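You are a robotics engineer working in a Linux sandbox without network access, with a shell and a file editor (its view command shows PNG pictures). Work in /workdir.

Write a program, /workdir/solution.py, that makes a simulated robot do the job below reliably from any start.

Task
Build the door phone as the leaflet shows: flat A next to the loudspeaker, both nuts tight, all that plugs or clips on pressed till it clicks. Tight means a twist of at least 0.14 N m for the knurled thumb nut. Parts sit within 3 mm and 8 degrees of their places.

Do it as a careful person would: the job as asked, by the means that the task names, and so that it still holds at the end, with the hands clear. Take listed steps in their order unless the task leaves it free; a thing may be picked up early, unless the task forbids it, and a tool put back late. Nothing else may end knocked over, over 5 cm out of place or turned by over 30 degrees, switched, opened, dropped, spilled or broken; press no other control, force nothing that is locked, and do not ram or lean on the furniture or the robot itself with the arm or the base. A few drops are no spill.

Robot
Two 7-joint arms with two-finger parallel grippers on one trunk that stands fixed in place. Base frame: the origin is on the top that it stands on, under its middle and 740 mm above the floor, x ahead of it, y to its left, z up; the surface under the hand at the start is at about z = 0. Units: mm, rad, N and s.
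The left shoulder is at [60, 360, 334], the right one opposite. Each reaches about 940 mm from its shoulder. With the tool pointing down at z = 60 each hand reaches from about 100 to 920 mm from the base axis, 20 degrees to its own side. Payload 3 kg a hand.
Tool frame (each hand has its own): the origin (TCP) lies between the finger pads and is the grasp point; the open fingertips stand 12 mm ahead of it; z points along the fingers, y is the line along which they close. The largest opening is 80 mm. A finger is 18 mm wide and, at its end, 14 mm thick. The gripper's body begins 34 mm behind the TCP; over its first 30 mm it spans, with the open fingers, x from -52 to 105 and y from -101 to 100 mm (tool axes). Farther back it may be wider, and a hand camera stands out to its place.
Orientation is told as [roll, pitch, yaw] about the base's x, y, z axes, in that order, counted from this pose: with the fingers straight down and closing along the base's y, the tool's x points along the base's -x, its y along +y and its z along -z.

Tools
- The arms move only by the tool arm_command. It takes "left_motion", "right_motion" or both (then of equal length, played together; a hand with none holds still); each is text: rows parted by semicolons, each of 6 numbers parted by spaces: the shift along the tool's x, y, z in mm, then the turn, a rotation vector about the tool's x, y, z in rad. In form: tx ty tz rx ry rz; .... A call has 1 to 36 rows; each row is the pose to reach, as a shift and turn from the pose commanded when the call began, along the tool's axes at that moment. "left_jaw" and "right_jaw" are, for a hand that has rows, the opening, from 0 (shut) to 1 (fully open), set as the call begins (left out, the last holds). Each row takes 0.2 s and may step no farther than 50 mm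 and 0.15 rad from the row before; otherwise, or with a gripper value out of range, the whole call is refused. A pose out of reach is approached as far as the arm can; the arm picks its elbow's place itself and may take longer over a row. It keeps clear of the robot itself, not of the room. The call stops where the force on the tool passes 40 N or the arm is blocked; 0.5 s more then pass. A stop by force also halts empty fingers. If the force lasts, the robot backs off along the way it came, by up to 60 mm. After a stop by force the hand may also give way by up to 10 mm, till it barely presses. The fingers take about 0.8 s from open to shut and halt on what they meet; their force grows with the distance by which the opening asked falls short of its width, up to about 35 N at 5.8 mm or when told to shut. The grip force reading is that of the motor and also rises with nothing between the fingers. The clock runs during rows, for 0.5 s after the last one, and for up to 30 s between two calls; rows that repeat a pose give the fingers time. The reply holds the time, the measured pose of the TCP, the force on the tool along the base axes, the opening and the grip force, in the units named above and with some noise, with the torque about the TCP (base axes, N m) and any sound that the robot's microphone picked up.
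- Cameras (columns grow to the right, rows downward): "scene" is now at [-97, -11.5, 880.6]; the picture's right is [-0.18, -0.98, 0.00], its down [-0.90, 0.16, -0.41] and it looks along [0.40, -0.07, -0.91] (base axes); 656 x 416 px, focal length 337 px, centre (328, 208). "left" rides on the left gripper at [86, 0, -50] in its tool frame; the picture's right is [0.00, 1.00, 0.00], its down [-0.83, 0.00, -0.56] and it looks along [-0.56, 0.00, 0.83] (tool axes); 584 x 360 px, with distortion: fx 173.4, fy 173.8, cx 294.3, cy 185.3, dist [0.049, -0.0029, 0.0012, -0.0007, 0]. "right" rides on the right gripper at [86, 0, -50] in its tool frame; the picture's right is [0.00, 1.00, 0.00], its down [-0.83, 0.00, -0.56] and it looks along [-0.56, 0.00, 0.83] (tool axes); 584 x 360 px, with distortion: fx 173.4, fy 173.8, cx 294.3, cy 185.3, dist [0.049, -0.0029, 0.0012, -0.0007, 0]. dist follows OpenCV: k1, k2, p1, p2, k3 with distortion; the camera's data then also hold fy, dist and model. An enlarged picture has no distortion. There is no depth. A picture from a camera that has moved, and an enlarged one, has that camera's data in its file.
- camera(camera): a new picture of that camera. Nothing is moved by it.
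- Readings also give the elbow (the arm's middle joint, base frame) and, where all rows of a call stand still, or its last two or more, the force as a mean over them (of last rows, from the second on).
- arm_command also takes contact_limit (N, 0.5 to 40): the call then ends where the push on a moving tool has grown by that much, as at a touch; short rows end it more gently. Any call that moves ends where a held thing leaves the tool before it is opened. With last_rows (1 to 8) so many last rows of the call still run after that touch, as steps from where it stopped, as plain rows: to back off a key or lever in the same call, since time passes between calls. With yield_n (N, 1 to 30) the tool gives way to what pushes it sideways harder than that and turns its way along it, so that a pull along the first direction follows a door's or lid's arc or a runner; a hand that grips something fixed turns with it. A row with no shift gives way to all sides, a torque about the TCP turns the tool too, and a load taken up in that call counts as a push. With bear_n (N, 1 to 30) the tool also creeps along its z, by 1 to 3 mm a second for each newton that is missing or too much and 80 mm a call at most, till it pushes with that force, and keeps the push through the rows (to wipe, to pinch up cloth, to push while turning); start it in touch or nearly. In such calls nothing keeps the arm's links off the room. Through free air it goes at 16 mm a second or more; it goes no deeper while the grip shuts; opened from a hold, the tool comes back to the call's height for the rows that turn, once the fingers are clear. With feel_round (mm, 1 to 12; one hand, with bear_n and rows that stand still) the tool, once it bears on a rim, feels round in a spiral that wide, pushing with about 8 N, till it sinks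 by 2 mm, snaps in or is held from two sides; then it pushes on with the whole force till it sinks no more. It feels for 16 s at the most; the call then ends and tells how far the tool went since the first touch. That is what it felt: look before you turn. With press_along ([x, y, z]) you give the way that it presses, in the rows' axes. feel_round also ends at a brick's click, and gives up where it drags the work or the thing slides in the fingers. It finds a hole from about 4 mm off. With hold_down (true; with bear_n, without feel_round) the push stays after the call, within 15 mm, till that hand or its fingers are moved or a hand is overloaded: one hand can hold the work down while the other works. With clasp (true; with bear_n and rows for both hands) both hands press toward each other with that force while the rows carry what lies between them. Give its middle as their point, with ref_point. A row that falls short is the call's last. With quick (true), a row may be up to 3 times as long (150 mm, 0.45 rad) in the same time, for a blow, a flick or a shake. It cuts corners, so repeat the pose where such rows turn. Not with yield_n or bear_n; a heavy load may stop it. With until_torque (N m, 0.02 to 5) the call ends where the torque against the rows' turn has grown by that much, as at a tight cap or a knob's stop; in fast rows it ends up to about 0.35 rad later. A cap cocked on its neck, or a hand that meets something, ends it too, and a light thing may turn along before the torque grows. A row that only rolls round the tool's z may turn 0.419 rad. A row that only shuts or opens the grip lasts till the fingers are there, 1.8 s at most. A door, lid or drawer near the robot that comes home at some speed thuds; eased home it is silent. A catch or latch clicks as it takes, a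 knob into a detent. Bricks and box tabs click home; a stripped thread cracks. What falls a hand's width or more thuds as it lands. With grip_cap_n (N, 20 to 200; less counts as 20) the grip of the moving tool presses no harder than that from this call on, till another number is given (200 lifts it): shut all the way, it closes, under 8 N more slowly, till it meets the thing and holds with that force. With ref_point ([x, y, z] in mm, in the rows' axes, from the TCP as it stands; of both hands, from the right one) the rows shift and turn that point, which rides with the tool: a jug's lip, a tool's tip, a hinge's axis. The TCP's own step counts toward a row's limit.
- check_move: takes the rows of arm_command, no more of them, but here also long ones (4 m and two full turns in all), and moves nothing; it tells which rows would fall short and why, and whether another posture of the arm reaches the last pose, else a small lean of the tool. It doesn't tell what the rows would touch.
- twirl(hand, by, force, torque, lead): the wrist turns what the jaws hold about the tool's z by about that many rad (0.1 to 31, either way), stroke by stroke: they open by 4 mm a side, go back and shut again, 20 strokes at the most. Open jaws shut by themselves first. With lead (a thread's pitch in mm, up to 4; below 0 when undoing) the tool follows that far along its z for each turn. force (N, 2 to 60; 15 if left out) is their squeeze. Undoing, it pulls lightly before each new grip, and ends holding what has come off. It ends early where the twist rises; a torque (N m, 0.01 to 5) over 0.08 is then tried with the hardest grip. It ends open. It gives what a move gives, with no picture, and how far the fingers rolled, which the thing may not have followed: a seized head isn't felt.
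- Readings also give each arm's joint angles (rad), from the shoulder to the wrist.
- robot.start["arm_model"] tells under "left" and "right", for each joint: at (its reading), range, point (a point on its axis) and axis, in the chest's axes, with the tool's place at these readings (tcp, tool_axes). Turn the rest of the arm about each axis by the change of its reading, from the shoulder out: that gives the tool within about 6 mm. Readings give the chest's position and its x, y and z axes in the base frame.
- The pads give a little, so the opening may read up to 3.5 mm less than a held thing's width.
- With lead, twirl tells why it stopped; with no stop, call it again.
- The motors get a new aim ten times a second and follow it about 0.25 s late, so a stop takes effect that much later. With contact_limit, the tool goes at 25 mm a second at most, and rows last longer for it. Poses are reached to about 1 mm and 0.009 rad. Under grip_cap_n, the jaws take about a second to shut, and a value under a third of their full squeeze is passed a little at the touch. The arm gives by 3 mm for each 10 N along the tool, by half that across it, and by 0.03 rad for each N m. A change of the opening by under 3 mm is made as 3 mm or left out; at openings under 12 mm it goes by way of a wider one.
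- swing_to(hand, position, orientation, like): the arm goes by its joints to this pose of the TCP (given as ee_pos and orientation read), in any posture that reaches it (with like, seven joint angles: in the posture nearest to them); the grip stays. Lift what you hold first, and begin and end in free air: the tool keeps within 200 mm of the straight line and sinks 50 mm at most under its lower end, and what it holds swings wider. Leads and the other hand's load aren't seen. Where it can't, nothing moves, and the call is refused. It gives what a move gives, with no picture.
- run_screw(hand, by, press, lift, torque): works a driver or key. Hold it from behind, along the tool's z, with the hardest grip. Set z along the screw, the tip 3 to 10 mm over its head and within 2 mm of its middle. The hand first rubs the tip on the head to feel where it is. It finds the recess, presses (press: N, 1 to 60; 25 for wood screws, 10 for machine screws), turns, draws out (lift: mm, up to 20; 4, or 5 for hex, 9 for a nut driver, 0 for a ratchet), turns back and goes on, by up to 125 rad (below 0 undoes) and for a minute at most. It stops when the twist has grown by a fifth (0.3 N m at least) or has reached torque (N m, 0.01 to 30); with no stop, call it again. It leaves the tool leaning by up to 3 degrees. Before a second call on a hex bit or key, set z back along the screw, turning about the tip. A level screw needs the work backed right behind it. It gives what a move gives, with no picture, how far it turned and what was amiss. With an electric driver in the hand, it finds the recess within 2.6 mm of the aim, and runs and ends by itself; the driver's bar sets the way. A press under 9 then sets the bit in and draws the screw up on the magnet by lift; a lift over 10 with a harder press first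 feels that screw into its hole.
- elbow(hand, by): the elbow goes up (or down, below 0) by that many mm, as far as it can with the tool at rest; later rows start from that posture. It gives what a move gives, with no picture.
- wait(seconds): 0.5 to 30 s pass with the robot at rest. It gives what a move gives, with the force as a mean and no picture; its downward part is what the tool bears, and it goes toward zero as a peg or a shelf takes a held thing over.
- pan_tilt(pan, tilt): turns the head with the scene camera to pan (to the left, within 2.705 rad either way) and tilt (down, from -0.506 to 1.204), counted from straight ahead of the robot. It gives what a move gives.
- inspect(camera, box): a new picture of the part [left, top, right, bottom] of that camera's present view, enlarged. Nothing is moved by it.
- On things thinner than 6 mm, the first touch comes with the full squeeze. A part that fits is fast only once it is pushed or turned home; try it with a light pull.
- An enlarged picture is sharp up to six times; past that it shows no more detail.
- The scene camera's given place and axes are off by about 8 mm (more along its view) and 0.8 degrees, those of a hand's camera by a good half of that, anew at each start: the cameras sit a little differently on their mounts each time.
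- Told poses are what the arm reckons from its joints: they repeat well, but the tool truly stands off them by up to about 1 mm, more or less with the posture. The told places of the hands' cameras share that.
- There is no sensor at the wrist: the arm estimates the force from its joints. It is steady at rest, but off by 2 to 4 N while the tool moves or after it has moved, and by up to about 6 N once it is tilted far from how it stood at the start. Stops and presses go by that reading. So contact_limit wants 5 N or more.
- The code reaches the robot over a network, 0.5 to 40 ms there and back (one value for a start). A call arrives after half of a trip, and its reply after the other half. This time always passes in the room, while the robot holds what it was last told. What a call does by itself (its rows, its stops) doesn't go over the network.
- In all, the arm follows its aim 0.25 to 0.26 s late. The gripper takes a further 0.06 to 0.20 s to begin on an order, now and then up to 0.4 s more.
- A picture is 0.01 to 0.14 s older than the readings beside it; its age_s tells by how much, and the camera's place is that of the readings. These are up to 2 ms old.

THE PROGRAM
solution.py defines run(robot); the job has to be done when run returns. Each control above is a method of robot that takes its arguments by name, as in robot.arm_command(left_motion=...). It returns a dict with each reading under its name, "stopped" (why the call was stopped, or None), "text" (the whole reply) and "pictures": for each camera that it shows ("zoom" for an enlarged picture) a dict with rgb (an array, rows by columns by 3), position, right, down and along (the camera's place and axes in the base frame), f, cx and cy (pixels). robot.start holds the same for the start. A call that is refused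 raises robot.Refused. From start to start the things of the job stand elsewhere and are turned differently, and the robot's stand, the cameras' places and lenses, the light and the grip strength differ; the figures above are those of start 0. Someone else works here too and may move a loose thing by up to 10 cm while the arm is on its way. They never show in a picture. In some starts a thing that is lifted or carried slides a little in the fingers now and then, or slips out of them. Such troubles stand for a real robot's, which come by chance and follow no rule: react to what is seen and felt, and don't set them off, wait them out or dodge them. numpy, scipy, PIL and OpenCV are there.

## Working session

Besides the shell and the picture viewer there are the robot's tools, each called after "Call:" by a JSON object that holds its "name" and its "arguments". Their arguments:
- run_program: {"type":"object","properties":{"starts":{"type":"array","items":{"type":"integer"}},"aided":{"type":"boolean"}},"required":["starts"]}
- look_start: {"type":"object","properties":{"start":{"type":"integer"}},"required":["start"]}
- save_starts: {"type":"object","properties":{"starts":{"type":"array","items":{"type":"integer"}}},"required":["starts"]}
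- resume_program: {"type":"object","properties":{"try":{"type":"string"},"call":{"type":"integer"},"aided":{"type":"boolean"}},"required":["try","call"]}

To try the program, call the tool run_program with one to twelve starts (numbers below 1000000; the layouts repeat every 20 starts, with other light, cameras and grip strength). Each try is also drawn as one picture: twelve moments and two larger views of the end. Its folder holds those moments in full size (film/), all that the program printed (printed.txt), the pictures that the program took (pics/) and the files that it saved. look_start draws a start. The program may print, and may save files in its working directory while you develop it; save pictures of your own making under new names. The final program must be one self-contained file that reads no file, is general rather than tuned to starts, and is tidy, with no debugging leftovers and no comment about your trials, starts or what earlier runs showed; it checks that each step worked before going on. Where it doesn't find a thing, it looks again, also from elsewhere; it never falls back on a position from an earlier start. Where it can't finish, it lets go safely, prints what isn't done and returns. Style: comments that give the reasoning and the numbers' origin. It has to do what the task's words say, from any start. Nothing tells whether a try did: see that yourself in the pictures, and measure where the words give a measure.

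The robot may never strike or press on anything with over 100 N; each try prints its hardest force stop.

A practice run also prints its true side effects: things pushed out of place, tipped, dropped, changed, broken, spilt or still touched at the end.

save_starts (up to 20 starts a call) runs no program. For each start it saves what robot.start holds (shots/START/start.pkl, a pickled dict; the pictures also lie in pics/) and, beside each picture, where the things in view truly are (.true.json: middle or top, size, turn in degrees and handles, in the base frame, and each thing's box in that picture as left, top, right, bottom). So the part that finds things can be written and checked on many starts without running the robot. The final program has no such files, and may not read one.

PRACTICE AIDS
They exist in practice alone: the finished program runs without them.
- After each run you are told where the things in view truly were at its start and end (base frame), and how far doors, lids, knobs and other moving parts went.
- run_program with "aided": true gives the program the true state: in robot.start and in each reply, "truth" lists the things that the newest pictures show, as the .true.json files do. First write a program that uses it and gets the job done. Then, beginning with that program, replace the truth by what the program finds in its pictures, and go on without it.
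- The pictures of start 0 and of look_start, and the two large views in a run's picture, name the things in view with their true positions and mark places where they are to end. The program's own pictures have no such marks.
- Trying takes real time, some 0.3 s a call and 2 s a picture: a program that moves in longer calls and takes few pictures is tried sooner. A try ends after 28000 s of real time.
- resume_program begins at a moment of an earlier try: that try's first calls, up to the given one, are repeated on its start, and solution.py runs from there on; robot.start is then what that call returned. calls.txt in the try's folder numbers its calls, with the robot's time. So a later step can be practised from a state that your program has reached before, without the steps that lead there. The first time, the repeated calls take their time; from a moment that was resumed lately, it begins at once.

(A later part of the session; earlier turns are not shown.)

```bash
cd /workdir && sed -n 1,52p src/b_fit.py; cat src/e_arm.py
```

```text
# ---------------------------------------------------------------------------
# Pictures, and fitting a shape's edges to them
# ---------------------------------------------------------------------------


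# Each paint's RGB at a middling exposure, and how dim or bright it gets in shade or glare.
PAINTS = {"dark": ((48, 50, 54), 0, 85), "grey": ((86, 84, 86), 55, 140), "steel": ((150, 150, 154), 55, 255),
          "white": ((205, 205, 208), 110, 255), "cream": ((165, 158, 138), 80, 240), "glass": ((46, 57, 92), 30, 130),
          "red": ((181, 68, 64), 35, 210), "yellow": ((206, 170, 50), 45, 210), "teal": ((61, 155, 167), 40, 200),
          "blue": ((72, 94, 160), 35, 180), "green": ((67, 96, 85), 25, 140)}
UNKNOWN = "unknown"  # the paint of holes and mirroring faces, which show whatever is there
PAINT_NUMBER = {name: number for number, name in enumerate(PAINTS)}
EDGE_WAYS = 8
MARGIN = 100  # blank pixels round the maps, for stencils that reach beyond the picture


def chroma(rgb):
    """Colour ratios that stay the same in light and shade."""
    levels = np.log(np.asarray(rgb, np.float32) + 15)
    return levels[..., 0] - levels[..., 1], levels[..., 2] - levels[..., 1]


def likeness(rgb, paint):
    """From 0 to 1: how well each pixel passes for that paint."""
    typical, dimmest, brightest = PAINTS[paint]
    (a, b), (want_a, want_b) = chroma(rgb), chroma(typical)
    size = np.hypot(want_a, want_b)
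    # Glare and deep shade wash a colour out, to about half of its strength.
    strength = np.clip((a * want_a + b * want_b) / max(size ** 2, 1e-4), 0.55, 1.35)
    miss = ((a - strength * want_a) ** 2 + (b - strength * want_b) ** 2) / (0.1 + 0.08 * size) ** 2
    level = rgb.mean(-1)
    return np.exp(-0.5 * (miss + ((level - np.clip(level, dimmest, brightest)) / 12) ** 2))


def faint(one, other):
    """Is an edge between these paints ("" for the surroundings) likely to be faint?"""
    return (one == other) | (np.isin(one, ("", UNKNOWN)) & np.isin(other, ("", UNKNOWN)))


def edge_maps(rgb):
    """From 0 to 1, for each of eight directions: is there a step across it near this pixel?"""
    levels = cv2.GaussianBlur(np.log(rgb + 30), (0, 0), 0.8)
    dx, dy = (cv2.Sobel(levels, -1, *order, scale=1 / 8) for order in ((1, 0), (0, 1)))
    xx, xy, yy = (dx * dx).sum(2), (dx * dy).sum(2), (dy * dy).sum(2)
    # Grain and soft shadows stay under 0.03 a pixel; a part's outline has 0.12 and more.
    strength = np.clip((np.sqrt(xx + yy) - 0.03) / 0.1, 0, 1)
    maps = []
    for angle in np.arange(EDGE_WAYS) * 2 * np.pi / EDGE_WAYS:
        aligned = ((xx - yy) * np.cos(angle) + 2 * xy * np.sin(angle)) / (xx + yy + 1e-9)
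        maps.append(cv2.blur((strength * np.maximum(aligned, 0) ** 2).astype(np.float32), (3, 3)))


# ---------------------------------------------------------------------------
# The arms: joints, bodies, and their distance to things
# ---------------------------------------------------------------------------

HANDS = {"left": 1, "right": -1}
OTHER = {"left": "right", "right": "left"}
# Link lengths as arm_model gives them, each in the frame of the joint before it.
UPPER_ARM, FOREARM, WRIST = np.array([[82.5, 0, 316], [-82.5, 0, 384], [-88, 0, 207]])
LOWEST = np.array([-2.862, -1.728, -2.862, 0.105, -2.862, -0.576, -3.648])
HIGHEST = np.array([2.862, 1.728, 2.862, 3.037, 2.862, 3.124, 2.077])
FINGERTIP = 12.0  # ahead of the TCP
FULL_OPENING = 80.0


def shoulder(hand):
    return np.array([60.0, 360.0 * HANDS[hand], 334.0])


def about(axis, angles):
    """Rotations about y (axis 1) or z (axis 2), one for each angle."""
    i, j = (axis + 1) % 3, (axis + 2) % 3
    result = np.zeros(np.shape(angles) + (3, 3))
    result[..., axis, axis] = 1
    result[..., i, i] = result[..., j, j] = np.cos(angles)
    result[..., j, i] = np.sin(angles)
    result[..., i, j] = -np.sin(angles)
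    return result


def wrapped(angle):
    return (angle + np.pi) % (2 * np.pi) - np.pi


def mirrored(hand, joints):
    """The left arm counts its joints 1, 3, 5 and 7 the other way round."""
    return joints * np.array([-HANDS[hand], 1] * 4)[:7]


def postures(hand, tool, count=72):
    """All joint angles that reach this pose, sampled along the last joint's range."""
    q7 = np.linspace(LOWEST[6], HIGHEST[6], count)
    wrist = tool[:3, :3] @ about(2, HANDS[hand] * q7)
    span = tool[:3, 3] - wrist @ WRIST - shoulder(hand)
    upper, fore = np.linalg.norm(UPPER_ARM), np.linalg.norm(FOREARM)
    stretched = np.arctan2(UPPER_ARM[0], UPPER_ARM[2]) - np.arctan2(FOREARM[0], FOREARM[2])
    found = []
    with np.errstate(invalid="ignore"):
        q4 = stretched + np.arccos(((span ** 2).sum(1) - upper ** 2 - fore ** 2) / (2 * upper * fore))
        in_forearm = about(1, -q4) @ UPPER_ARM + FOREARM
        in_wrist = np.einsum("nji,nj->ni", wrist, span)
        swing = np.arccos(in_forearm[:, 2] / np.hypot(in_wrist[:, 0], in_wrist[:, 2]))
        for side in (1, -1):
            q6 = wrapped(side * swing - np.arctan2(in_wrist[:, 0], in_wrist[:, 2]) - 1.3) + 1.3
            bent = np.einsum("nij,nj->ni", about(1, q6), in_wrist)
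            q5 = wrapped(np.arctan2(0, in_forearm[:, 0]) - np.arctan2(bent[:, 1], bent[:, 0]))
            top = wrist @ about(1, -q6) @ about(2, -q5) @ about(1, -q4)
            for lean in (1, -1):
                found.append(np.c_[np.arctan2(lean * top[:, 1, 2], lean * top[:, 0, 2]),
                                   lean * np.arccos(np.clip(top[:, 2, 2], -1, 1)),
                                   np.arctan2(lean * top[:, 2, 1], -lean * top[:, 2, 0]),
                                   q4, q5, q6, -HANDS[hand] * q7])
        joints = mirrored(hand, np.vstack(found))
        return joints[((joints >= LOWEST) & (joints <= HIGHEST)).all(1)]


def beads(start, end, count, radius):
    """A row of balls, as (x, y, z, radius)."""
    return np.c_[np.linspace(start, end, count), np.full(count, radius)]


def carried(origins, axes, balls):
    """Balls given in a link's frame, for many placings of that link."""
    centres = origins[..., None, :] + balls[..., :3] @ np.swapaxes(axes, -1, -2)
    return np.concatenate([centres, np.broadcast_to(balls[..., 3:], centres.shape[:-1] + (1,))], -1)


# The gripper's body, the block on its back and its camera, as the other hand's camera shows them.
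GRIPPER_BODY = np.vstack([beads([x, -91, z], [x, 91, z], 11, 12) for x in (-11, 11) for z in (-46, -85)]
                         + [beads([-40, y, -58], [-40, y, -74], 2, 14) for y in (-6, 6)]
                         + [beads([88, 0, -67], [88, 0, -67], 1, 21), beads([40, 0, -90], [65, 0, -78], 2, 10)])


# A finger from its tip back to the body, as (z, inner face, outer face, half width); y counts from the pad.
FINGER = ((12, 0, 14, 9), (6, 0, 15, 9), (0, 0, 15, 9), (-6, 0, 15, 9), (-12, 9, 19, 10), (-22, 14, 26, 10),
          (-34, 12, 26, 10))
# Points 3 mm apart on the finger's end, and round each section farther back.
FINGER_POINTS = np.array([[x * half, inner + y * (outer - inner), z, 0] for z, inner, outer, half in FINGER
                          for x in np.linspace(-1, 1, 7 if z == FINGERTIP else 4)
                          for y in np.linspace(0, 1, 6 if z == FINGERTIP else 4)
                          if z == FINGERTIP or abs(x) == 1 or y in (0, 1)])


def finger_balls(opening):
    one = FINGER_POINTS + np.multiply.outer(opening, [[0, 0.5, 0, 0]])
    return np.concatenate([one, one * [1, -1, 1, 1]], -2)


def finger_blocks(opening):
    return [block((2 * half, outer - inner), low, high, (0, side * (opening + inner + outer) / 2))
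            for side in (-1, 1) for low, high, inner, outer, half in ((-6, 12, 0, 15, 9), (-34, -6, 4, 26, 10))]


def finger_shape(opening):
    faces = []
    for side in (-1, 1):
        items = ["dark"]
        for z, inner, outer, half in FINGER[::-1]:
            items += [rect(2 * half, outer - inner, z, (0, side * (opening + inner + outer) / 2)), "dark"]
        faces += sweep(*items)
    return Shape(faces, spacing=50)


def placed_balls(frame, balls):
    return carried(frame[..., :3, 3], frame[..., :3, :3], balls)


def arm_balls(hand, joints):
    """For rows of joint angles: balls round the upper arm, the forearm and the wrist; and the tool."""
    q = mirrored(hand, np.atleast_2d(joints))
    root = np.broadcast_to(shoulder(hand), (len(q), 3))
    turret = about(2, q[:, 0])
    upper = turret @ about(1, q[:, 1]) @ about(2, q[:, 2])
    elbow = root + upper @ UPPER_ARM
    fore = upper @ about(1, q[:, 3])
    pivot = elbow + fore @ FOREARM
    twisted = fore @ about(2, q[:, 4])
    wrist = twisted @ about(1, q[:, 5])
    tools = np.tile(np.eye(4), (len(q), 1, 1))
    tools[:, :3, 3], tools[:, :3, :3] = pivot + wrist @ WRIST, wrist @ about(2, q[:, 6])
    inner = np.concatenate([carried(root, turret, beads([0, -70, 0], [0, 70, 0], 3, 58)),
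                            carried(root, upper, beads([0, 0, 70], [0, 0, 210], 3, 58))], 1)
    middle = np.concatenate([carried(elbow, fore, beads([0, -55, 0], [0, 55, 0], 3, 58)),
                             carried(elbow, fore, beads([-82, 0, 90], [-82, 0, 170], 2, 58)),
                             carried(pivot, twisted, beads([0, 70, -160], [0, 85, -70], 3, 32))], 1)
    outer = np.concatenate([carried(pivot, twisted, beads([0, 0, 0], [0, 75, 0], 2, 52)),
                            carried(pivot, wrist, beads([-88, 0, -10], [-88, 0, 75], 3, 46))], 1)
    return inner, middle, outer, tools


# The camera's pole, and the arms' fixed columns, which are wider at the foot.
TRUNK = np.vstack([beads([0, 0, 0], [0, 0, 700], 15, 45)]
                  + [beads([55, 360 * side, 20], [55, 360 * side, 90], 2, 88) for side in HANDS.values()]
                  + [beads([60, 360 * side, 160], [60, 360 * side, 280], 3, 62) for side in HANDS.values()])


def ball_gap(a, b):
    """Least gap between two sets of balls, for each placing."""
    apart = np.linalg.norm(a[..., :, None, :3] - b[..., None, :, :3], axis=-1)
    return (apart - a[..., :, None, 3] - b[..., None, :, 3]).min((-1, -2))


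class Blocks:
    """Boxes and cylinders that the robot has to keep off: (frame, size, is round)."""

    def __init__(self, blocks):
        self.blocks = [(inverse(frame), np.divide(size, 2), is_round) for frame, size, is_round in blocks]

    @staticmethod
    def distance(points, back, half, is_round):
        x, y, z = np.abs(back[:3, :3] @ points.T + back[:3, 3:])
        beyond = np.array([np.hypot(x, y) - half[0], z - half[2]] if is_round else [x - half[0], y - half[1], z - half[2]])
        return np.sqrt((np.maximum(beyond, 0) ** 2).sum(0)) + np.minimum(beyond.max(0), 0)

    def gaps(self, balls, enough=60.0):
        """Each ball's gap to the nearest block; wider gaps than are enough aren't told apart."""
        points = balls[..., :3].reshape(-1, 3)
        low, high = points.min(0), points.max(0)
        middle, span = (low + high) / 2, (high - low) / 2
        reach = enough + balls[..., 3].max()
        least = np.full(len(points), reach)
        for back, half, is_round in self.blocks:
            if (np.abs(place(back, middle)) - np.abs(back[:3, :3]) @ span - half < reach).all():
                least = np.minimum(least, self.distance(points, back, half, is_round))
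        return least.reshape(balls.shape[:-1]) - balls[..., 3]

    def gap(self, balls, enough=60.0):
        return self.gaps(balls, enough).min(-1)


def as_balls(points):
    return np.c_[points, np.zeros(len(points))]


def shortfall(value, wanted):
    """0 from the wanted value on, 1 at nothing."""
    return np.maximum(0, 1 - value / wanted) ** 2


def body_gaps(hand, joints):
    """For rows of joint angles: the arm's balls, its tools, and how far it keeps off the robot itself."""
    inner, middle, outer, tools = arm_balls(hand, joints)
    gripper = placed_balls(tools, np.vstack([GRIPPER_BODY, beads([0, -50, 0], [0, 50, 0], 2, 15)]))
    # The controller stops at about 10 mm by these balls, but at up to 50 mm between wrist and shoulder.
    gaps = np.min([ball_gap(outer, inner) - 35, ball_gap(gripper, inner) - 10,
                   ball_gap(np.concatenate([outer, gripper], 1), TRUNK) - 10], 0)
    return np.concatenate([inner, middle, outer, gripper], 1), tools, gaps


def best_posture(hand, tool, room, other_arm, near=None):
    """The most relaxed posture for this pose, as (cost, joints); the cost is infinite if there is none."""
    joints = postures(hand, tool)
    # The controller gets stuck with the upper arm or forearm rolled over, and in a fully folded arm.
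    joints = joints[(np.abs(joints[:, [2, 4]]) < 1.9).all(1) & (joints[:, 3] < 2.93)]
    margins = np.minimum(joints - LOWEST, HIGHEST - joints)
    costs = (3 * shortfall(margins, 0.35).sum(1) + 0.3 * joints[:, 2] ** 2 + 0.15 * joints[:, 4] ** 2
             + 6 * np.maximum(joints[:, 3] - 2.45, 0) ** 2 + 3 * shortfall(joints[:, 3], 1.1))
    ranks = costs if near is None else costs + (joints - near) ** 2 @ ([0.1] * 6 + [0.02])
    order, best = np.argsort(ranks), (np.inf, np.inf, None)
    # The easiest few first; where they are hemmed in, the elbow is swung farther out.
    for batch in (order[:3], order[3:36:3]):
        if len(batch) and ranks[batch[0]] < best[0] - 0.2:
            balls, _, gaps = body_gaps(hand, joints[batch])
            links = balls[:, :-len(GRIPPER_BODY) - 2]
            gaps = np.min([gaps, room.gap(links) - 10, ball_gap(balls, other_arm) - 10], 0)
            crowding = np.where(gaps > 0, 2 * shortfall(gaps, 40), np.inf)
            best = min(best, *zip(ranks[batch] + crowding, costs[batch] + crowding, joints[batch]), key=lambda x: x[0])
    return best[1:]
```

```bash
cd /workdir && cat src/f_rig.py src/g_setup.py
```

```text
# ---------------------------------------------------------------------------
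# Moving the robot and taking its pictures
# ---------------------------------------------------------------------------

SWING_HEIGHT = 150.0  # a swing may sink by 50 mm, and the tallest part is 61 mm high
HOVER, STANDOFF = 95.0, 45.0  # from where a hand takes its first and its last look before it grips
STIFFNESS = 3.3  # N for each mm that the arm gives along the tool
FAST, SLOW = 45.0, 3.0  # mm a row; a touch at the slow pace stays far under 100 N
TOUCH = 7.0  # N; the force reading wanders by up to 4 N while the arm moves
PARKED = {hand: pose([360, 400 * side, 600], DOWN) for hand, side in HANDS.items()}


class Trouble(Exception):
    """A step didn't go as planned."""


class Cramped(Trouble):
    """The fingers have no room beside a part."""


def told_frame(picture):
    axes = np.c_[picture["right"], picture["down"], picture["along"]]
    return pose(picture["position"], Rotation.from_matrix(axes).as_matrix())


def backed_off(tool, distance):
    return shifted(tool, -distance * tool[:3, 2])


def raised(tool, height):
    """The tool drawn back along its fingers to at least that height."""
    return backed_off(tool, max(height - tool[2, 3], 0) / max(-tool[2, 2], 0.6))


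class Rig:
    """The robot, with what it last read and what its hands hold."""

    def __init__(self, robot, scene):
        self.robot, self.scene, self.reading = robot, scene, robot.start
        self.held = None
        self.clicks = 0
        self.lenses = {name: robot.start["pictures"][name] for name in ("scene", *HANDS)}
        self.told_mounts = {hand: inverse(self.tool(hand)) @ told_frame(self.lenses[hand]) for hand in HANDS}
        self.corrections = {hand: np.eye(4) for hand in HANDS}  # of the cameras' mounts, in the tool's frame

    def call(self, name, **arguments):
        try:
            reply = getattr(self.robot, name)(**arguments)
        except self.robot.Refused as refusal:
            raise Trouble(f"{name} was refused: {refusal}") from refusal
        if "left_ee_pos" in reply:
            self.reading = reply
        self.clicks += any(line.startswith("heard") and "snap" in line for line in reply["text"].splitlines())
        return reply

    def tool(self, hand):
        axes = Rotation.from_euler("xyz", self.reading[hand + "_orientation"]).as_matrix() @ DOWN
        return pose(self.reading[hand + "_ee_pos"], axes)

    def joints(self, hand):
        return np.array(self.reading[hand + "_joint angles"])

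    def opening(self, hand):
        return self.reading[hand + "_gripper_width"]

    def force(self, hand):
        return np.array(self.reading[hand + "_wrist_force"])

    def check_hold(self):
        part = self.held
        if part and self.opening(part.hand) < part.width - min(3, part.width / 2):
            self.held, part.frame = None, self.tool(part.hand) @ inverse(part.hold)
            self.scene.lose(part)
            raise Trouble(f"the {part.kind.name} slipped out of the fingers")

    def rows(self, hand, steps, opening=None, **options):
        if opening is not None:
            options[hand + "_jaw"] = float(np.clip(opening / FULL_OPENING, 0, 1))
        options[hand + "_motion"] = ";".join(" ".join(f"{x:.4f}" for x in step) for step in steps)
        reply = self.call("arm_command", **options)
        self.check_hold()
        return reply

    def grip(self, hand, opening):
        """Set the jaws and wait for them."""
        self.rows(hand, np.zeros((3, 6)), opening)

    def slide(self, hand, target, pace=FAST, **options):
        """Go straight toward a pose; tells whether a force stopped the hand on its way."""
        for _ in range(4):
            way = step_between(self.tool(hand), target)
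            count = int(max(np.linalg.norm(way[:3]) / pace, np.linalg.norm(way[3:]) / 0.14)) + 1
            reply = self.rows(hand, [way * (k + 1) / count for k in range(min(count, 36))], **options)
            if reply["stopped"] or count <= 36:
                break
        return bool(reply["stopped"])

    def move(self, hand, target, pace=FAST, **options):
        """Go straight to a pose through free air."""
        for allowed in (0.8, 4):
            if self.slide(hand, target, pace, **options):
                break
            miss = step_between(self.tool(hand), target)
            if np.linalg.norm(miss[:3]) < allowed and np.linalg.norm(miss[3:]) < allowed / 80:
                return
        raise Trouble(f"the {hand} hand didn't get to {target[:3, 3].round()}")

    def feel(self, hand, target, limit=TOUCH):
        """Go slowly toward a pose; tells whether the hand touched something."""
        return self.slide(hand, target, SLOW, contact_limit=limit)

    def creep(self, hand, shift):
        step = np.r_[shift @ self.tool(hand)[:3, :3], 0, 0, 0]
        return self.rows(hand, [step / 2, step, step, step])

    def press(self, hand, free, force, home):
        """Push down in steps till that force is reached or something clicks; free is the force read before the touch."""
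        clicks = self.clicks
        for _ in range(8):
            missing = force - (self.force(hand) - free)[2]
            # Once the hand is well below where it should end, the part is sliding between the pads.
            if missing < 2 or self.clicks > clicks or self.tool(hand)[2, 3] < home[2, 3] - 2:
                return
            if self.creep(hand, -EZ * min(missing / (STIFFNESS + 0.5), 2.5))["stopped"]:
                return

    def ease_off(self, hand, free, direction, clearance=0.0):
        """Take back a push: after a touch the arm's aim lies deeper than the hand, by as much as the arm gives."""
        push = -(self.force(hand) - free) @ direction
        if push > 3 or clearance:
            self.creep(hand, -direction * (max(push, 0) / STIFFNESS + clearance))

    def posture(self, hand, tool, room, near=None, other=None):
        """(cost, joints) for a pose, with the other arm parked unless its joints are given."""
        other_arm = parked_balls(OTHER[hand]) if other is None else body_gaps(OTHER[hand], other)[0][0]
        return best_posture(hand, tool, room, other_arm, near)

    def load_balls(self, hand):
        """The fingers and what they hold, in the tool's frame."""
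        balls = beads([0, -55, 0], [0, 55, 0], 5, 14)
        if self.held and self.held.hand == hand:
            balls = np.vstack([balls, as_balls(place(inverse(self.held.hold), self.held.kind.shape.points[::20]))])
        return balls

    def swing_is_clear(self, hand, start, end, room):
        balls, tools, _ = body_gaps(hand, np.linspace(start, end, 14))
        gaps = room.gap(np.concatenate([balls, placed_balls(tools, self.load_balls(hand))], 1))
        return gaps.min() > min(30, gaps[0] - 3, gaps[-1] - 3)

    def swing(self, hand, tool, joints):
        angles = Rotation.from_matrix(tool[:3, :3] @ DOWN).as_euler("xyz")
        reply = self.call("swing_to", hand=hand, position=tool[:3, 3].tolist(), orientation=angles.tolist(),
                          like=joints.tolist())
        self.check_hold()
        if reply["stopped"]:
            raise Trouble(f"the {hand} arm was stopped in a swing")

    def travel(self, hand, target, other=None):
        """Up, over by a swing of the joints, and down to a pose in free air."""
        if other is None:
            self.park(OTHER[hand])
        self.swing_over(hand, target, other)

    def swing_over(self, hand, target, other):
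        # Parts that weren't seen yet may stand anywhere on the table.
        room = Blocks(self.scene.blocks() + [block((4000, 4000), 0, 40)])
        if self.tool(hand)[2, 3] < SWING_HEIGHT - 5:
            self.slide(hand, raised(self.tool(hand), SWING_HEIGHT))
        for route in self.routes(hand, target):
            stops = [self.joints(hand)]
            for tool in route:
                cost, joints = self.posture(hand, tool, room, None if tool is route[-1] else stops[-1], other)
                if cost == np.inf or not self.swing_is_clear(hand, stops[-1], joints, room):
                    break
                stops.append(joints)
            else:
                try:
                    for tool, joints in zip(route, stops[1:]):
                        self.swing(hand, tool, joints)
                except Trouble as trouble:
                    if isinstance(trouble.__cause__, self.robot.Refused):
                        continue
                    raise
                if route[-1][2, 3] > target[2, 3] + 1:
                    self.move(hand, target)
                return
        raise Trouble(f"the {hand} arm finds no way to {target[:3, 3].round()}")

    def routes(self, hand, target):
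        """Ever longer ways to a pose: direct, higher up, and round by the front of the shoulder."""
        here, end = self.tool(hand), raised(target, SWING_HEIGHT)
        yield [end]
        for height in (230, 340):
            yield [raised(here, height), end]
            yield [raised(target, height), end]
            yield [raised(here, height), raised(target, height), end]
        for height in (250, 400):
            yield [pose([440, 200 * HANDS[hand], height], DOWN), end]
            yield [raised(here, height), pose([440, 200 * HANDS[hand], height], DOWN), raised(target, height), end]

    def park(self, hand):
        if np.linalg.norm(self.tool(hand)[:3, 3] - PARKED[hand][:3, 3]) > 10:
            self.swing_over(hand, PARKED[hand], self.joints(OTHER[hand]))

    def camera_mount(self, hand):
        return self.corrections[hand] @ self.told_mounts[hand]

    def view(self, camera, point, half):
        """An enlarged picture that reaches so many mm above and below that point."""
        lens = self.lenses[camera]
        whole = View(lens, self.tool(camera) @ self.camera_mount(camera) if camera in HANDS else told_frame(lens))
        # Enlarging past six times shows no more.
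        zoom = np.clip(whole.size[1] / (2 * half * whole.scale(point)), 1, 6)
        size = whole.size / zoom
        corner = np.clip(whole.project(point) - size / 2, 0, whole.size - size)
        box = np.round(np.r_[corner, corner + size]).astype(int).tolist()
        picture = self.call("inspect", camera=camera, box=box)["pictures"]["zoom"]
        if camera not in HANDS:
            return View(picture, told_frame(picture))
        tool = self.tool(camera)
        view = View(picture, tool @ self.corrections[camera] @ inverse(tool) @ told_frame(picture))
        view.screens = [(finger_shape(self.opening(hand)), self.tool(hand)) for hand in HANDS
                        if np.linalg.norm(self.tool(hand)[:3, 3] - tool[:3, 3]) < 150]
        return view


@functools.lru_cache(maxsize=None)
def parked_balls(hand):
    joints = best_posture(hand, PARKED[hand], Blocks([TABLE]), TRUNK[:1])[1]
    return body_gaps(hand, joints)[0][0]


# ---------------------------------------------------------------------------
# Finding the chassis and calibrating the hands' cameras on it
# ---------------------------------------------------------------------------


def yawed(frame, angle):
    return pose(frame[:3, 3], turn(EZ * angle) @ frame[:3, :3])


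def levelled(chassis):
    return pose([*chassis[:2, 3], BOARD_TOP], frame_along(EZ, chassis[:3, 1] * [1, 1, 0]))


def track(shape, frame, view, reach, height=0.5):
    """Find a level thing again within so many mm to the side and in height."""
    cell = max(0.65, reach / 45)
    lifts = np.arange(-(height // 2.5), height // 2.5 + 1) * 2.5
    turns = np.arange(-(reach // (4 * cell)), reach // (4 * cell) + 1) * 0.011 * cell
    frames = [shifted(yawed(frame, angle), lift * EZ) for angle in turns for lift in lifts]
    slack = leeway(frame, np.eye(3), [3, 3, height], [0.003 * height, 0.003 * height, 0.02])
    fits = [fit_edges(shape, start, [view], slack, (2.5, 1.2, 0.7))
            for _, start in best_placings(shape, view, frames, grid_shifts(reach, 1.25 * cell), 3, cell)]
    return max(fits, key=lambda fit: fit.found)


def spot(shape, view, guess, reach):
    """The best (score, frame) for a big level thing within reach (x, y) of a guess and turned by up to 17 degrees."""
    found = []
    for x, y in itertools.product(*(np.arange(-extent, extent + 1, 70) for extent in reach)):
        frames = [shifted(yawed(guess, angle), [x, y, 0]) for angle in np.arange(-0.3, 0.31, 0.03)]
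        found += best_placings(shape, view, frames, grid_shifts(36, 2), 1, cell=1.0)
    return max(found, key=lambda item: item[0])


def find_bench(rig):
    """The chassis and the leaflet behind it as the scene camera sees them, good to about 15 mm."""
    scene, ahead = rig.scene, pose([340, 0, BOARD_TOP], turn(-EZ * np.pi / 2))
    for pan in (None, 0.0, 0.4, -0.4):
        if pan is not None:
            rig.call("pan_tilt", pan=pan, tilt=1.1)
            rig.lenses["scene"] = rig.call("camera", camera="scene")["pictures"]["scene"]
        score, chassis = spot(FIXTURE, rig.view("scene", ahead[:3, 3] + 40 * EX, 300), ahead, (140, 210))
        if score > 0.4:
            scene.chassis, behind = chassis, chassis @ pose([0, BOARD_MIDDLE[1] + BOARD_SIZE[1] / 2, -BOARD_TOP])
            view = rig.view("scene", place(behind, [0, 50, 90]), 230)
            score, scene.leaflet = spot(LEAFLET, view, behind, (0, 140))
            if score > 0.3:
                return
    raise Trouble("the chassis or the leaflet isn't in sight")


def aimed(rig, hand, point, distance, axes, angle):
    """The tool's pose that puts the point so far from its camera, at that angle to the fingers."""
    sight = np.array([-np.sin(angle), 0, np.cos(angle)])
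    return pose(point - axes @ (rig.camera_mount(hand)[:3, 3] + distance * sight), axes)


def solve_mounts(rig, sightings):
    """Camera mounts and the chassis' place that best explain all sightings."""
    first = levelled(rig.scene.chassis)

    def unpacked(x):
        mounts = {hand: nudged(rig.told_mounts[hand], step) @ inverse(rig.told_mounts[hand])
                  for hand, step in zip(HANDS, (x[:6], x[6:12]))}
        return mounts, nudged(first, x[12:])

    # A mount is off by about 4 mm and 0.5 degrees; the chassis lies level on the board.
    spread = np.r_[np.tile([4, 4, 4, 0.008, 0.008, 0.008], 2), 30, 30, 0.3, 0.001, 0.001, 0.1]

    def misfit(x):
        corrections, chassis = unpacked(x)
        return np.concatenate([x / spread] + [weight @ step_between(seen, inverse(tool @ corrections[hand]) @ chassis)
                                              for hand, tool, seen, weight in sightings])

    solution = least_squares(misfit, np.zeros(18), x_scale=spread, loss="soft_l1", f_scale=2)
    rig.corrections, rig.scene.chassis = unpacked(solution.x)


def calibrate(rig, hand, sightings):
    """Look at both ends of the chassis, from far and near and from three sides."""
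    scene, good = rig.scene, 0
    room = Blocks(scene.blocks())
    # (distance, angle of sight, turn of the hand, end of the chassis)
    looks = ((300, 0.45, 0, 0), (190, 0.6, 1, 1), (190, 0.6, 0, -1), (280, 0.45, -1, 1), (190, 0.6, -1, -1))
    for distance, angle, side, end in looks:
        options = []
        for along, lean, extra in itertools.product((70, 30, -20), (0, 0.25), (0, 0.35, -0.35)):
            point = place(scene.chassis, [along * end, 0, 16])
            yaw = side * HANDS[hand] * np.pi / 2 + extra
            tool = aimed(rig, hand, point, distance, turn(EZ * yaw) @ turn(EY * lean) @ DOWN, angle)
            cost = rig.posture(hand, tool, room)[0] + (70 - along) / 50 + lean + abs(extra)
            options.append((cost, point, tool))
        cost, point, tool = min(options, key=lambda option: option[0])
        if cost == np.inf:
            continue
        try:
            rig.travel(hand, tool)
        except Trouble:
            continue
        view = rig.view(hand, point, 0.3 * distance)
        fit = track(assembly(scene.seated), scene.chassis, view, *((24, 5) if good else (60, 8)))
        if fit.found > 0.55:
            # The arm itself stands off its told pose by about 0.4 mm and 0.002 rad.
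            doubt = np.linalg.inv(fit.information + 1e-3 * np.eye(6)) + np.diag([0.4] * 3 + [0.002] * 3) ** 2
            tool = rig.tool(hand)
            sightings.append((hand, tool, inverse(tool @ rig.corrections[hand]) @ fit.frame,
                              np.linalg.cholesky(np.linalg.inv(doubt)).T))
            solve_mounts(rig, sightings)
            good += 1
    if good < 3:
        raise Trouble(f"the {hand} camera couldn't be calibrated on the chassis")


def survey_view(rig, hand, offset=(0, 0)):
    """One picture from above of this hand's half of the board, the table round it and the whole chassis."""
    middle = place(rig.scene.chassis, [-190 * HANDS[hand], 40, -BOARD_TOP]) + [*offset, 0]
    axes = turn(EY * 0.35) @ DOWN
    rig.travel(hand, pose(middle + [0, 45 * HANDS[hand], 400] - axes @ rig.camera_mount(hand)[:3, 3], axes))
    tiles = [rig.view(hand, middle + [dx, dy, 0], 122) for dx in (-115, 105) for dy in (-235, 0, 235)]
    return mosaic(tiles, middle, (235, 390))


def measure_leaflet(rig, hand):
    """Parts may lie close to the leaflet, so its place is taken again, from where this hand made its survey."""
    view = rig.view(hand, place(rig.scene.leaflet, [0, 70, 130]), 260)
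    fit = track(LEAFLET, rig.scene.leaflet, view, 30)
    if fit.found > 0.5:
        rig.scene.leaflet = fit.frame
```

```bash
cd /workdir && cat src/h_find.py src/j_look.py
```

```text
# ---------------------------------------------------------------------------
# Finding the parts
# ---------------------------------------------------------------------------


def grounded(kind, axes):
    """The frame of a part with these axes that stands on z = 0 with its middle over the origin."""
    return pose(np.r_[-axes[:2] @ kind.shape.middle, -(kind.shape.corners @ axes[2]).min()], axes)


@functools.lru_cache(maxsize=None)
def attitudes(kind, leaning):
    """The ways in which a part can lie on a level top, or lean on something."""
    ups = np.array(kind.rests)
    if leaning and kind.symmetry == 0:
        ups = about(1, np.linspace(0, np.pi, 13)) @ EZ
    elif leaning:
        ups = spread_directions(130)
        ups = ups[(ups[:, 1] >= 0) | (kind.symmetry == 1)]
        # The cover is too broad to end up on edge.
        ups = ups[(ups[:, 2] > 0.93) | (kind is not COVER)]
    # Steps in yaw move the part's rim by about 5 mm.
    turns = 24 if leaning and kind is not COVER else max(36, int(kind.shape.radius * 1.2))
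    frames = []
    for up in ups:
        count = turns if abs(up[2]) < 0.99 else turns // kind.symmetry if kind.symmetry else 1
        frames += [grounded(kind, turn(EZ * 2 * np.pi * k / turns) @ shortest_turn(up, EZ)) for k in range(count)]
    return np.array(frames)


def turned_about(frame, point, vector):
    return pose(point + turn(vector) @ (frame[:3, 3] - point), turn(vector) @ frame[:3, :3])


def sharpened(shape, view, frame):
    """A coarse guess, improved by trying the attitudes and places round it."""
    for angle in (0.14, 0.07):
        vectors = np.array(list(itertools.product((0, -1, 1), repeat=3))) * min(angle, 3 / shape.radius)
        frames = [turned_about(frame, place(frame, shape.middle), vector) for vector in vectors]
        frame = best_placings(shape, view, frames, grid_shifts(2.1, 0.7), 1)[0][1]
    return frame


def judged(kind, frame, views, slack):
    """The part fitted to the pictures from that first guess, scored by its edges and its paints."""
    fit = fit_edges(kind.shape, frame, views, slack, (2.0, 1.2, 0.7))
    # A side that shows few edges fits almost anything, so few edges count for less.
    doubt = 3 * kind.shape.radius
    edges = (fit.found * fit.length + 0.3 * doubt) / (fit.length + doubt)
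    painted = stencil_scores(kind.shape, views[0], fit.frame[None], grid_shifts(1, 0.5), 0.65).max()
    return Part(kind, fit.frame, (edges + painted) / 2)


def lowered(kind, frame, view, level):
    """The frame slid along the line of sight, so that its picture stays the same, till it touches that level."""
    sight = place(frame, kind.shape.middle) - view.eye
    return shifted(frame, sight * (level - place(frame, kind.shape.corners)[:, 2].min()) / sight[2])


def rests_of(kind):
    """The part's ways of lying, each as (its rank, the direction that is up in it)."""
    rests = list(enumerate(kind.rests))
    return rests + [(number, -rest) for number, rest in rests if kind.symmetry == 2 and not rest[2]]


def nearest_rest(kind, frame):
    rests = rests_of(kind)
    if kind.symmetry == 0:
        rests = [(number, rest if rest[2] else unit(frame[2, :3] * [1, 1, 0])) for number, rest in rests]
    return max(rests, key=lambda rest: rest[1] @ frame[2, :3])


def settled(scene, kind, frame, views):
    """The part fitted freely, or, if that does about as well, as lying flat on the board or the table."""
    free = judged(kind, frame, views, leeway(frame, np.eye(3), [4, 4, 3], [0.15] * 3))
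    number, up = nearest_rest(kind, free.frame)
    tilt, options = angle_between(up, free.frame[2, :3]), [free]
    # A free fit always gains a little by chance, and most parts lie in their usual way.
    free.score -= 0.04 if tilt > 0.13 else 0.08
    if tilt < 0.35:
        flat = turned_about(free.frame, free.middle, turn_vector(shortest_turn(free.frame[:3, :3] @ up, EZ)))
        for level in (0, BOARD_TOP):
            start = lowered(kind, flat, views[0], level)
            # On the board its middle has to be over it; on the table no part of it may be in the board.
            if (scene.level(place(start, kind.shape.middle), 3) if level
                    else not scene.level(place(start, kind.shape.corners), -5).any()):
                options.append(judged(kind, start, views, leeway(start, np.eye(3), [3, 3, 0.4], [0.001, 0.001, 0.1])))
    part = max(options, key=lambda option: option.score)
    part.score -= 0.04 * (number > 0)
    return part


def showing(views, point, margin):
    """The views that show the point with so many mm to spare, the nearest first."""
    return sorted((view for view in views if view.inside(view.project(point), margin * view.scale(point))),
                  key=lambda view: np.linalg.norm(view.eye - point))


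def paint_area(view, paint, point, radius):
    """Square millimetres of that paint near the point that nothing known explains."""
    maps, shrink = view.cues(point, 0.65)
    scale = view.scale(point) * shrink
    (left, top), reach = (view.project(point) * shrink).astype(int) + MARGIN, int(radius * scale)
    patch = maps[EDGE_WAYS + PAINT_NUMBER[paint], max(top - reach, 0):top + reach, max(left - reach, 0):left + reach]
    return cv2.erode(np.uint8(patch > 0.6), np.ones((3, 3))).sum() / scale ** 2


def sightings_of(scene, kind, views, spots, pitch, leaning):
    """The likeliest places of that kind of part round these spots, each fitted."""
    radius, guesses = kind.shape.radius, []
    step = 2.5 if leaning or radius > 40 else 1.5
    for spot in spots:
        middle = spot + 12 * EZ
        for view in showing(views, middle, -pitch / 2)[:1]:
            if paint_area(view, kind.paint, middle, pitch / 2 + (0 if leaning else 0.6 * radius)) > 8:
                frames = attitudes(kind, leaning) + pose(spot) - np.eye(4)
                shifts = grid_shifts(pitch / 2 + 1, step)
                guesses += [(*guess, view) for guess in best_placings(kind.shape, view, frames, shifts, 6, step / 2.3)]
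    parts, tried = [], []
    for score, frame, view in sorted(guesses, key=lambda guess: -guess[0]):
        middle = place(frame, kind.shape.middle)
        rivals = [up for other, up in tried if np.linalg.norm(middle - other) < 12]
        # Each place gets a few fits, in attitudes that differ.
        if (score > 0.28 and len(rivals) < 4 and all(up @ frame[:3, 2] < 0.97 for up in rivals)
                and len(tried) < 4 * (len(kind.seats) + 1)):
            tried.append((middle, frame[:3, 2]))
            parts.append(settled(scene, kind, sharpened(kind.shape, view, frame) if leaning else frame, [view]))
    return parts


def overlap(one, other):
    """Do two parts claim the same space?"""
    def inside(part, host):
        points = as_balls(place(part.frame, part.kind.shape.points[::5]))
        return (Blocks(placed_blocks(host.frame, host.kind.blocks)).gaps(points) < 1).mean()
    return max(inside(one, other), inside(other, one)) > 0.15


def search(scene, views, wanted, centre, reach, known=(), anywhere=False):
    """Look for parts of the wanted kinds, within reach (x, y) of a place, apart from the known ones."""
    pitch = 36
    spots = centre + grid_shifts(max(reach), pitch)
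    spots = [np.r_[spot[:2], scene.level(spot)] for spot in spots if (np.abs(spot - centre)[:2] <= reach).all()]
    fixed = [(LEAFLET, scene.leaflet)] + [(kind.shape, scene.seat_frame(seat)) for kind, seat in scene.seated]
    found = []
    # The most telling parts come first, so that what they cover can't mislead the search for the rest.
    for kind in (*PLATES, FOB, SPEAKER, CAMERA, COVER, BEZEL, HOOD, NUT, PUSH):
        count, sightings = wanted.count(kind), []
        # A poor match of a part lying flat may be a good one of that part leaning.
        for leaning, least in ((False, 0.6), (True, 0.42)):
            if not count:
                break
            # Nests and sockets could pass for the dark parts; the vivid ones may stand in them.
            fixture = [(FIXTURE, scene.chassis)] if kind.paint in ("dark", "steel") and not anywhere else []
            for view in views:
                view.explain(fixed + fixture + view.screens + [(p.kind.shape, p.frame) for p in [*known, *found]])
            sightings += sightings_of(scene, kind, views, spots, pitch, leaning)
            for part in sorted(sightings, key=lambda part: -part.score):
                if count and part.score > least and not any(overlap(part, other) for other in [*known, *found]):
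                    found.append(part)
                    count -= 1
    for view in views:
        view.forget_cues()
    return found


# ---------------------------------------------------------------------------
# Close looks: at a part that lies, at a part in the hand, and at the chassis
# ---------------------------------------------------------------------------

PRINT_GRAIN = 0.2  # mm a pixel in the picture of a plate's lettering


@functools.lru_cache(maxsize=None)
def inked_word():
    """The word FLAT where it stands on a plate's top of 22 x 6 mm."""
    ink = np.zeros((round(6 / PRINT_GRAIN), round(22 / PRINT_GRAIN)), np.uint8)
    for stroke in np.round(16 * ((LETTERING.reshape(-1, 2, 2) + [11, 3]) / PRINT_GRAIN - 0.5)).astype(np.int32):
        cv2.polylines(ink, [stroke], False, 255, 2, cv2.LINE_AA, 4)
    return cv2.GaussianBlur(np.float32(ink), (0, 0), 1.3)


def legibility(frame, view):
    """How well a plate's top reads as FLAT in that frame, and with the plate turned end for end."""
    top = place(frame, [0, 0, 25])
    if view.scale(top) * frame[:3, 2] @ unit(view.eye - top) < 1.2:
        return np.zeros(2)
    along, up = np.meshgrid(*(np.arange(PRINT_GRAIN / 2 - half, half, PRINT_GRAIN) for half in (11.6, 4)))
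    patch = view.sample(view.project(place(frame, np.stack([-up, along, 25 + 0 * up], -1))))
    # The print is light on the dark plates and dark on the yellow one.
    level = patch.mean(-1)
    ink = np.abs(level - np.median(level))
    return np.array([cv2.matchTemplate(ink, np.ascontiguousarray(inked_word()[::way, ::way]),
                                       cv2.TM_CCOEFF_NORMED).max() for way in (1, -1)])


def righted(kind, frame, view):
    """The frame, turned end for end if the part is a name plate whose lettering says so."""
    if kind not in PLATES:
        return frame
    straight, turned = legibility(frame, view)
    return frame @ pose(axes=about(2, np.pi)) if turned > max(straight + 0.08, 0.4) else frame


def refitted(scene, part, views):
    """The part fitted anew from where it was last seen."""
    views[0].explain(views[0].screens)
    return settled(scene, part.kind, sharpened(part.kind.shape, views[0], part.frame), views)


def look_at(rig, hand, part, afresh):
    """Bring a lying part's frame up to date; tells whether it is still about there.

    Afresh, all its attitudes are tried again, and its neighbours are measured too.
    """
    scene, kind = rig.scene, part.kind
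    view = rig.view(hand, part.middle, min(kind.shape.radius + (30 if afresh else 15), 130))
    others = [other for other in scene.loose if other is not part]
    options = [refitted(scene, part, [view])]
    if afresh or options[0].score < part.score - 0.15:
        options += search(scene, [view], [kind], part.middle, (0, 0), others)
    best = max(options, key=lambda option: option.score)
    if best.score < 0.42:
        return False
    part.frame, part.score = spun_toward(kind, righted(kind, best.frame, view), part.frame[:3, 0]), best.score
    for other in others:
        if afresh and showing([view], other.middle, 5):
            again = refitted(scene, other, [view])
            other.frame = again.frame if again.score > 0.55 else other.frame
    return True


def measure_hold(rig, view):
    """Fit the held part to a picture of its own hand's camera. It may have slid or turned between the pads."""
    part = rig.held
    shape, tool = part.kind.shape, rig.tool(part.hand)
    expected = tool @ inverse(part.hold)
    middle = place(expected, shape.middle)
    sight = unit(np.cross(tool[:3, 1], np.cross(middle - view.eye, tool[:3, 1])))
    frames = [shifted(turned_about(expected, tool[:3, 3], angle * tool[:3, 1]), depth * sight)
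              for angle in np.arange(-6, 7) * min(0.08, 3 / shape.radius) for depth in range(-12, 13, 3)]
    shifts = np.outer(np.arange(-12, 12.1, 0.5), np.cross(sight, tool[:3, 1]))
    view.explain(view.screens)
    starts = [expected] + [frame for _, frame in best_placings(shape, view, frames, shifts, 3, 0.4)]
    # The pads centre the part and square it; only in their own plane is it free.
    fits = [fit_edges(shape, start, [view], leeway(start, tool[:3, :3], [2, 0.3, 2], [0.015, 0.1, 0.015]))
            for start in starts]
    fits[0].found += 0.03
    fit = max(fits, key=lambda fit: fit.found)
    if fit.found < 0.4:
        raise Trouble(f"the {part.kind.name} doesn't sit in the fingers as it should")
    part.frame, part.score = righted(part.kind, fit.frame, view), fit.found
    part.hold = inverse(part.frame) @ tool
    view.screens.append((shape, part.frame))


def look_in_hand(rig):
    part = rig.held
    middle = place(rig.tool(part.hand) @ inverse(part.hold), part.kind.shape.middle)
    measure_hold(rig, rig.view(part.hand, middle, part.kind.shape.radius + 12))


def measure_chassis(rig, view):
    """Bring the chassis' frame up to date: its board lies loose, and each posture of an arm errs differently."""
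    scene = rig.scene
    view.explain(view.screens)
    for reach in (4, 25, 110):
        fit = track(assembly(scene.seated), levelled(scene.chassis), view, reach, 1.5)
        if fit.found > 0.5 and fit.length > 120:
            scene.chassis = fit.frame
            return
    raise Trouble("the chassis isn't where it was")


def watch(rig, point, distance, half):
    """A picture of a place from above, by whichever hand gets there most easily."""
    room, options = Blocks(rig.scene.blocks()), []
    for hand, yaw, angle, (tip, roll) in itertools.product(
            HANDS, np.arange(-2, 3) * np.pi / 4, (0.3, 0.6), ((0, 0), (0.4, 0), (0.4, 0.4), (0.4, -0.4))):
        tool = aimed(rig, hand, point, distance, turn(EY * tip) @ turn(EX * roll) @ turn(EZ * yaw) @ DOWN, angle)
        sight = point - place(tool, rig.camera_mount(hand)[:3, 3])
        far = np.linalg.norm(rig.tool(hand)[:3, 3] - tool[:3, 3]) / 500
        options.append((2 * angle_between(sight, -EZ) + 0.2 * abs(yaw) + far + 9 * (tool[2, 3] < 90), hand, tool))
    cost, best = cheapest(np.array([option[0] for option in options]),
                          lambda k: (rig.posture(*options[k][1:], room)[0], options[k][1:]))
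    if cost == np.inf:
        raise Trouble(f"neither camera gets a view of {point.round()}")
    rig.travel(*best)
    return rig.view(best[0], point, half)
```

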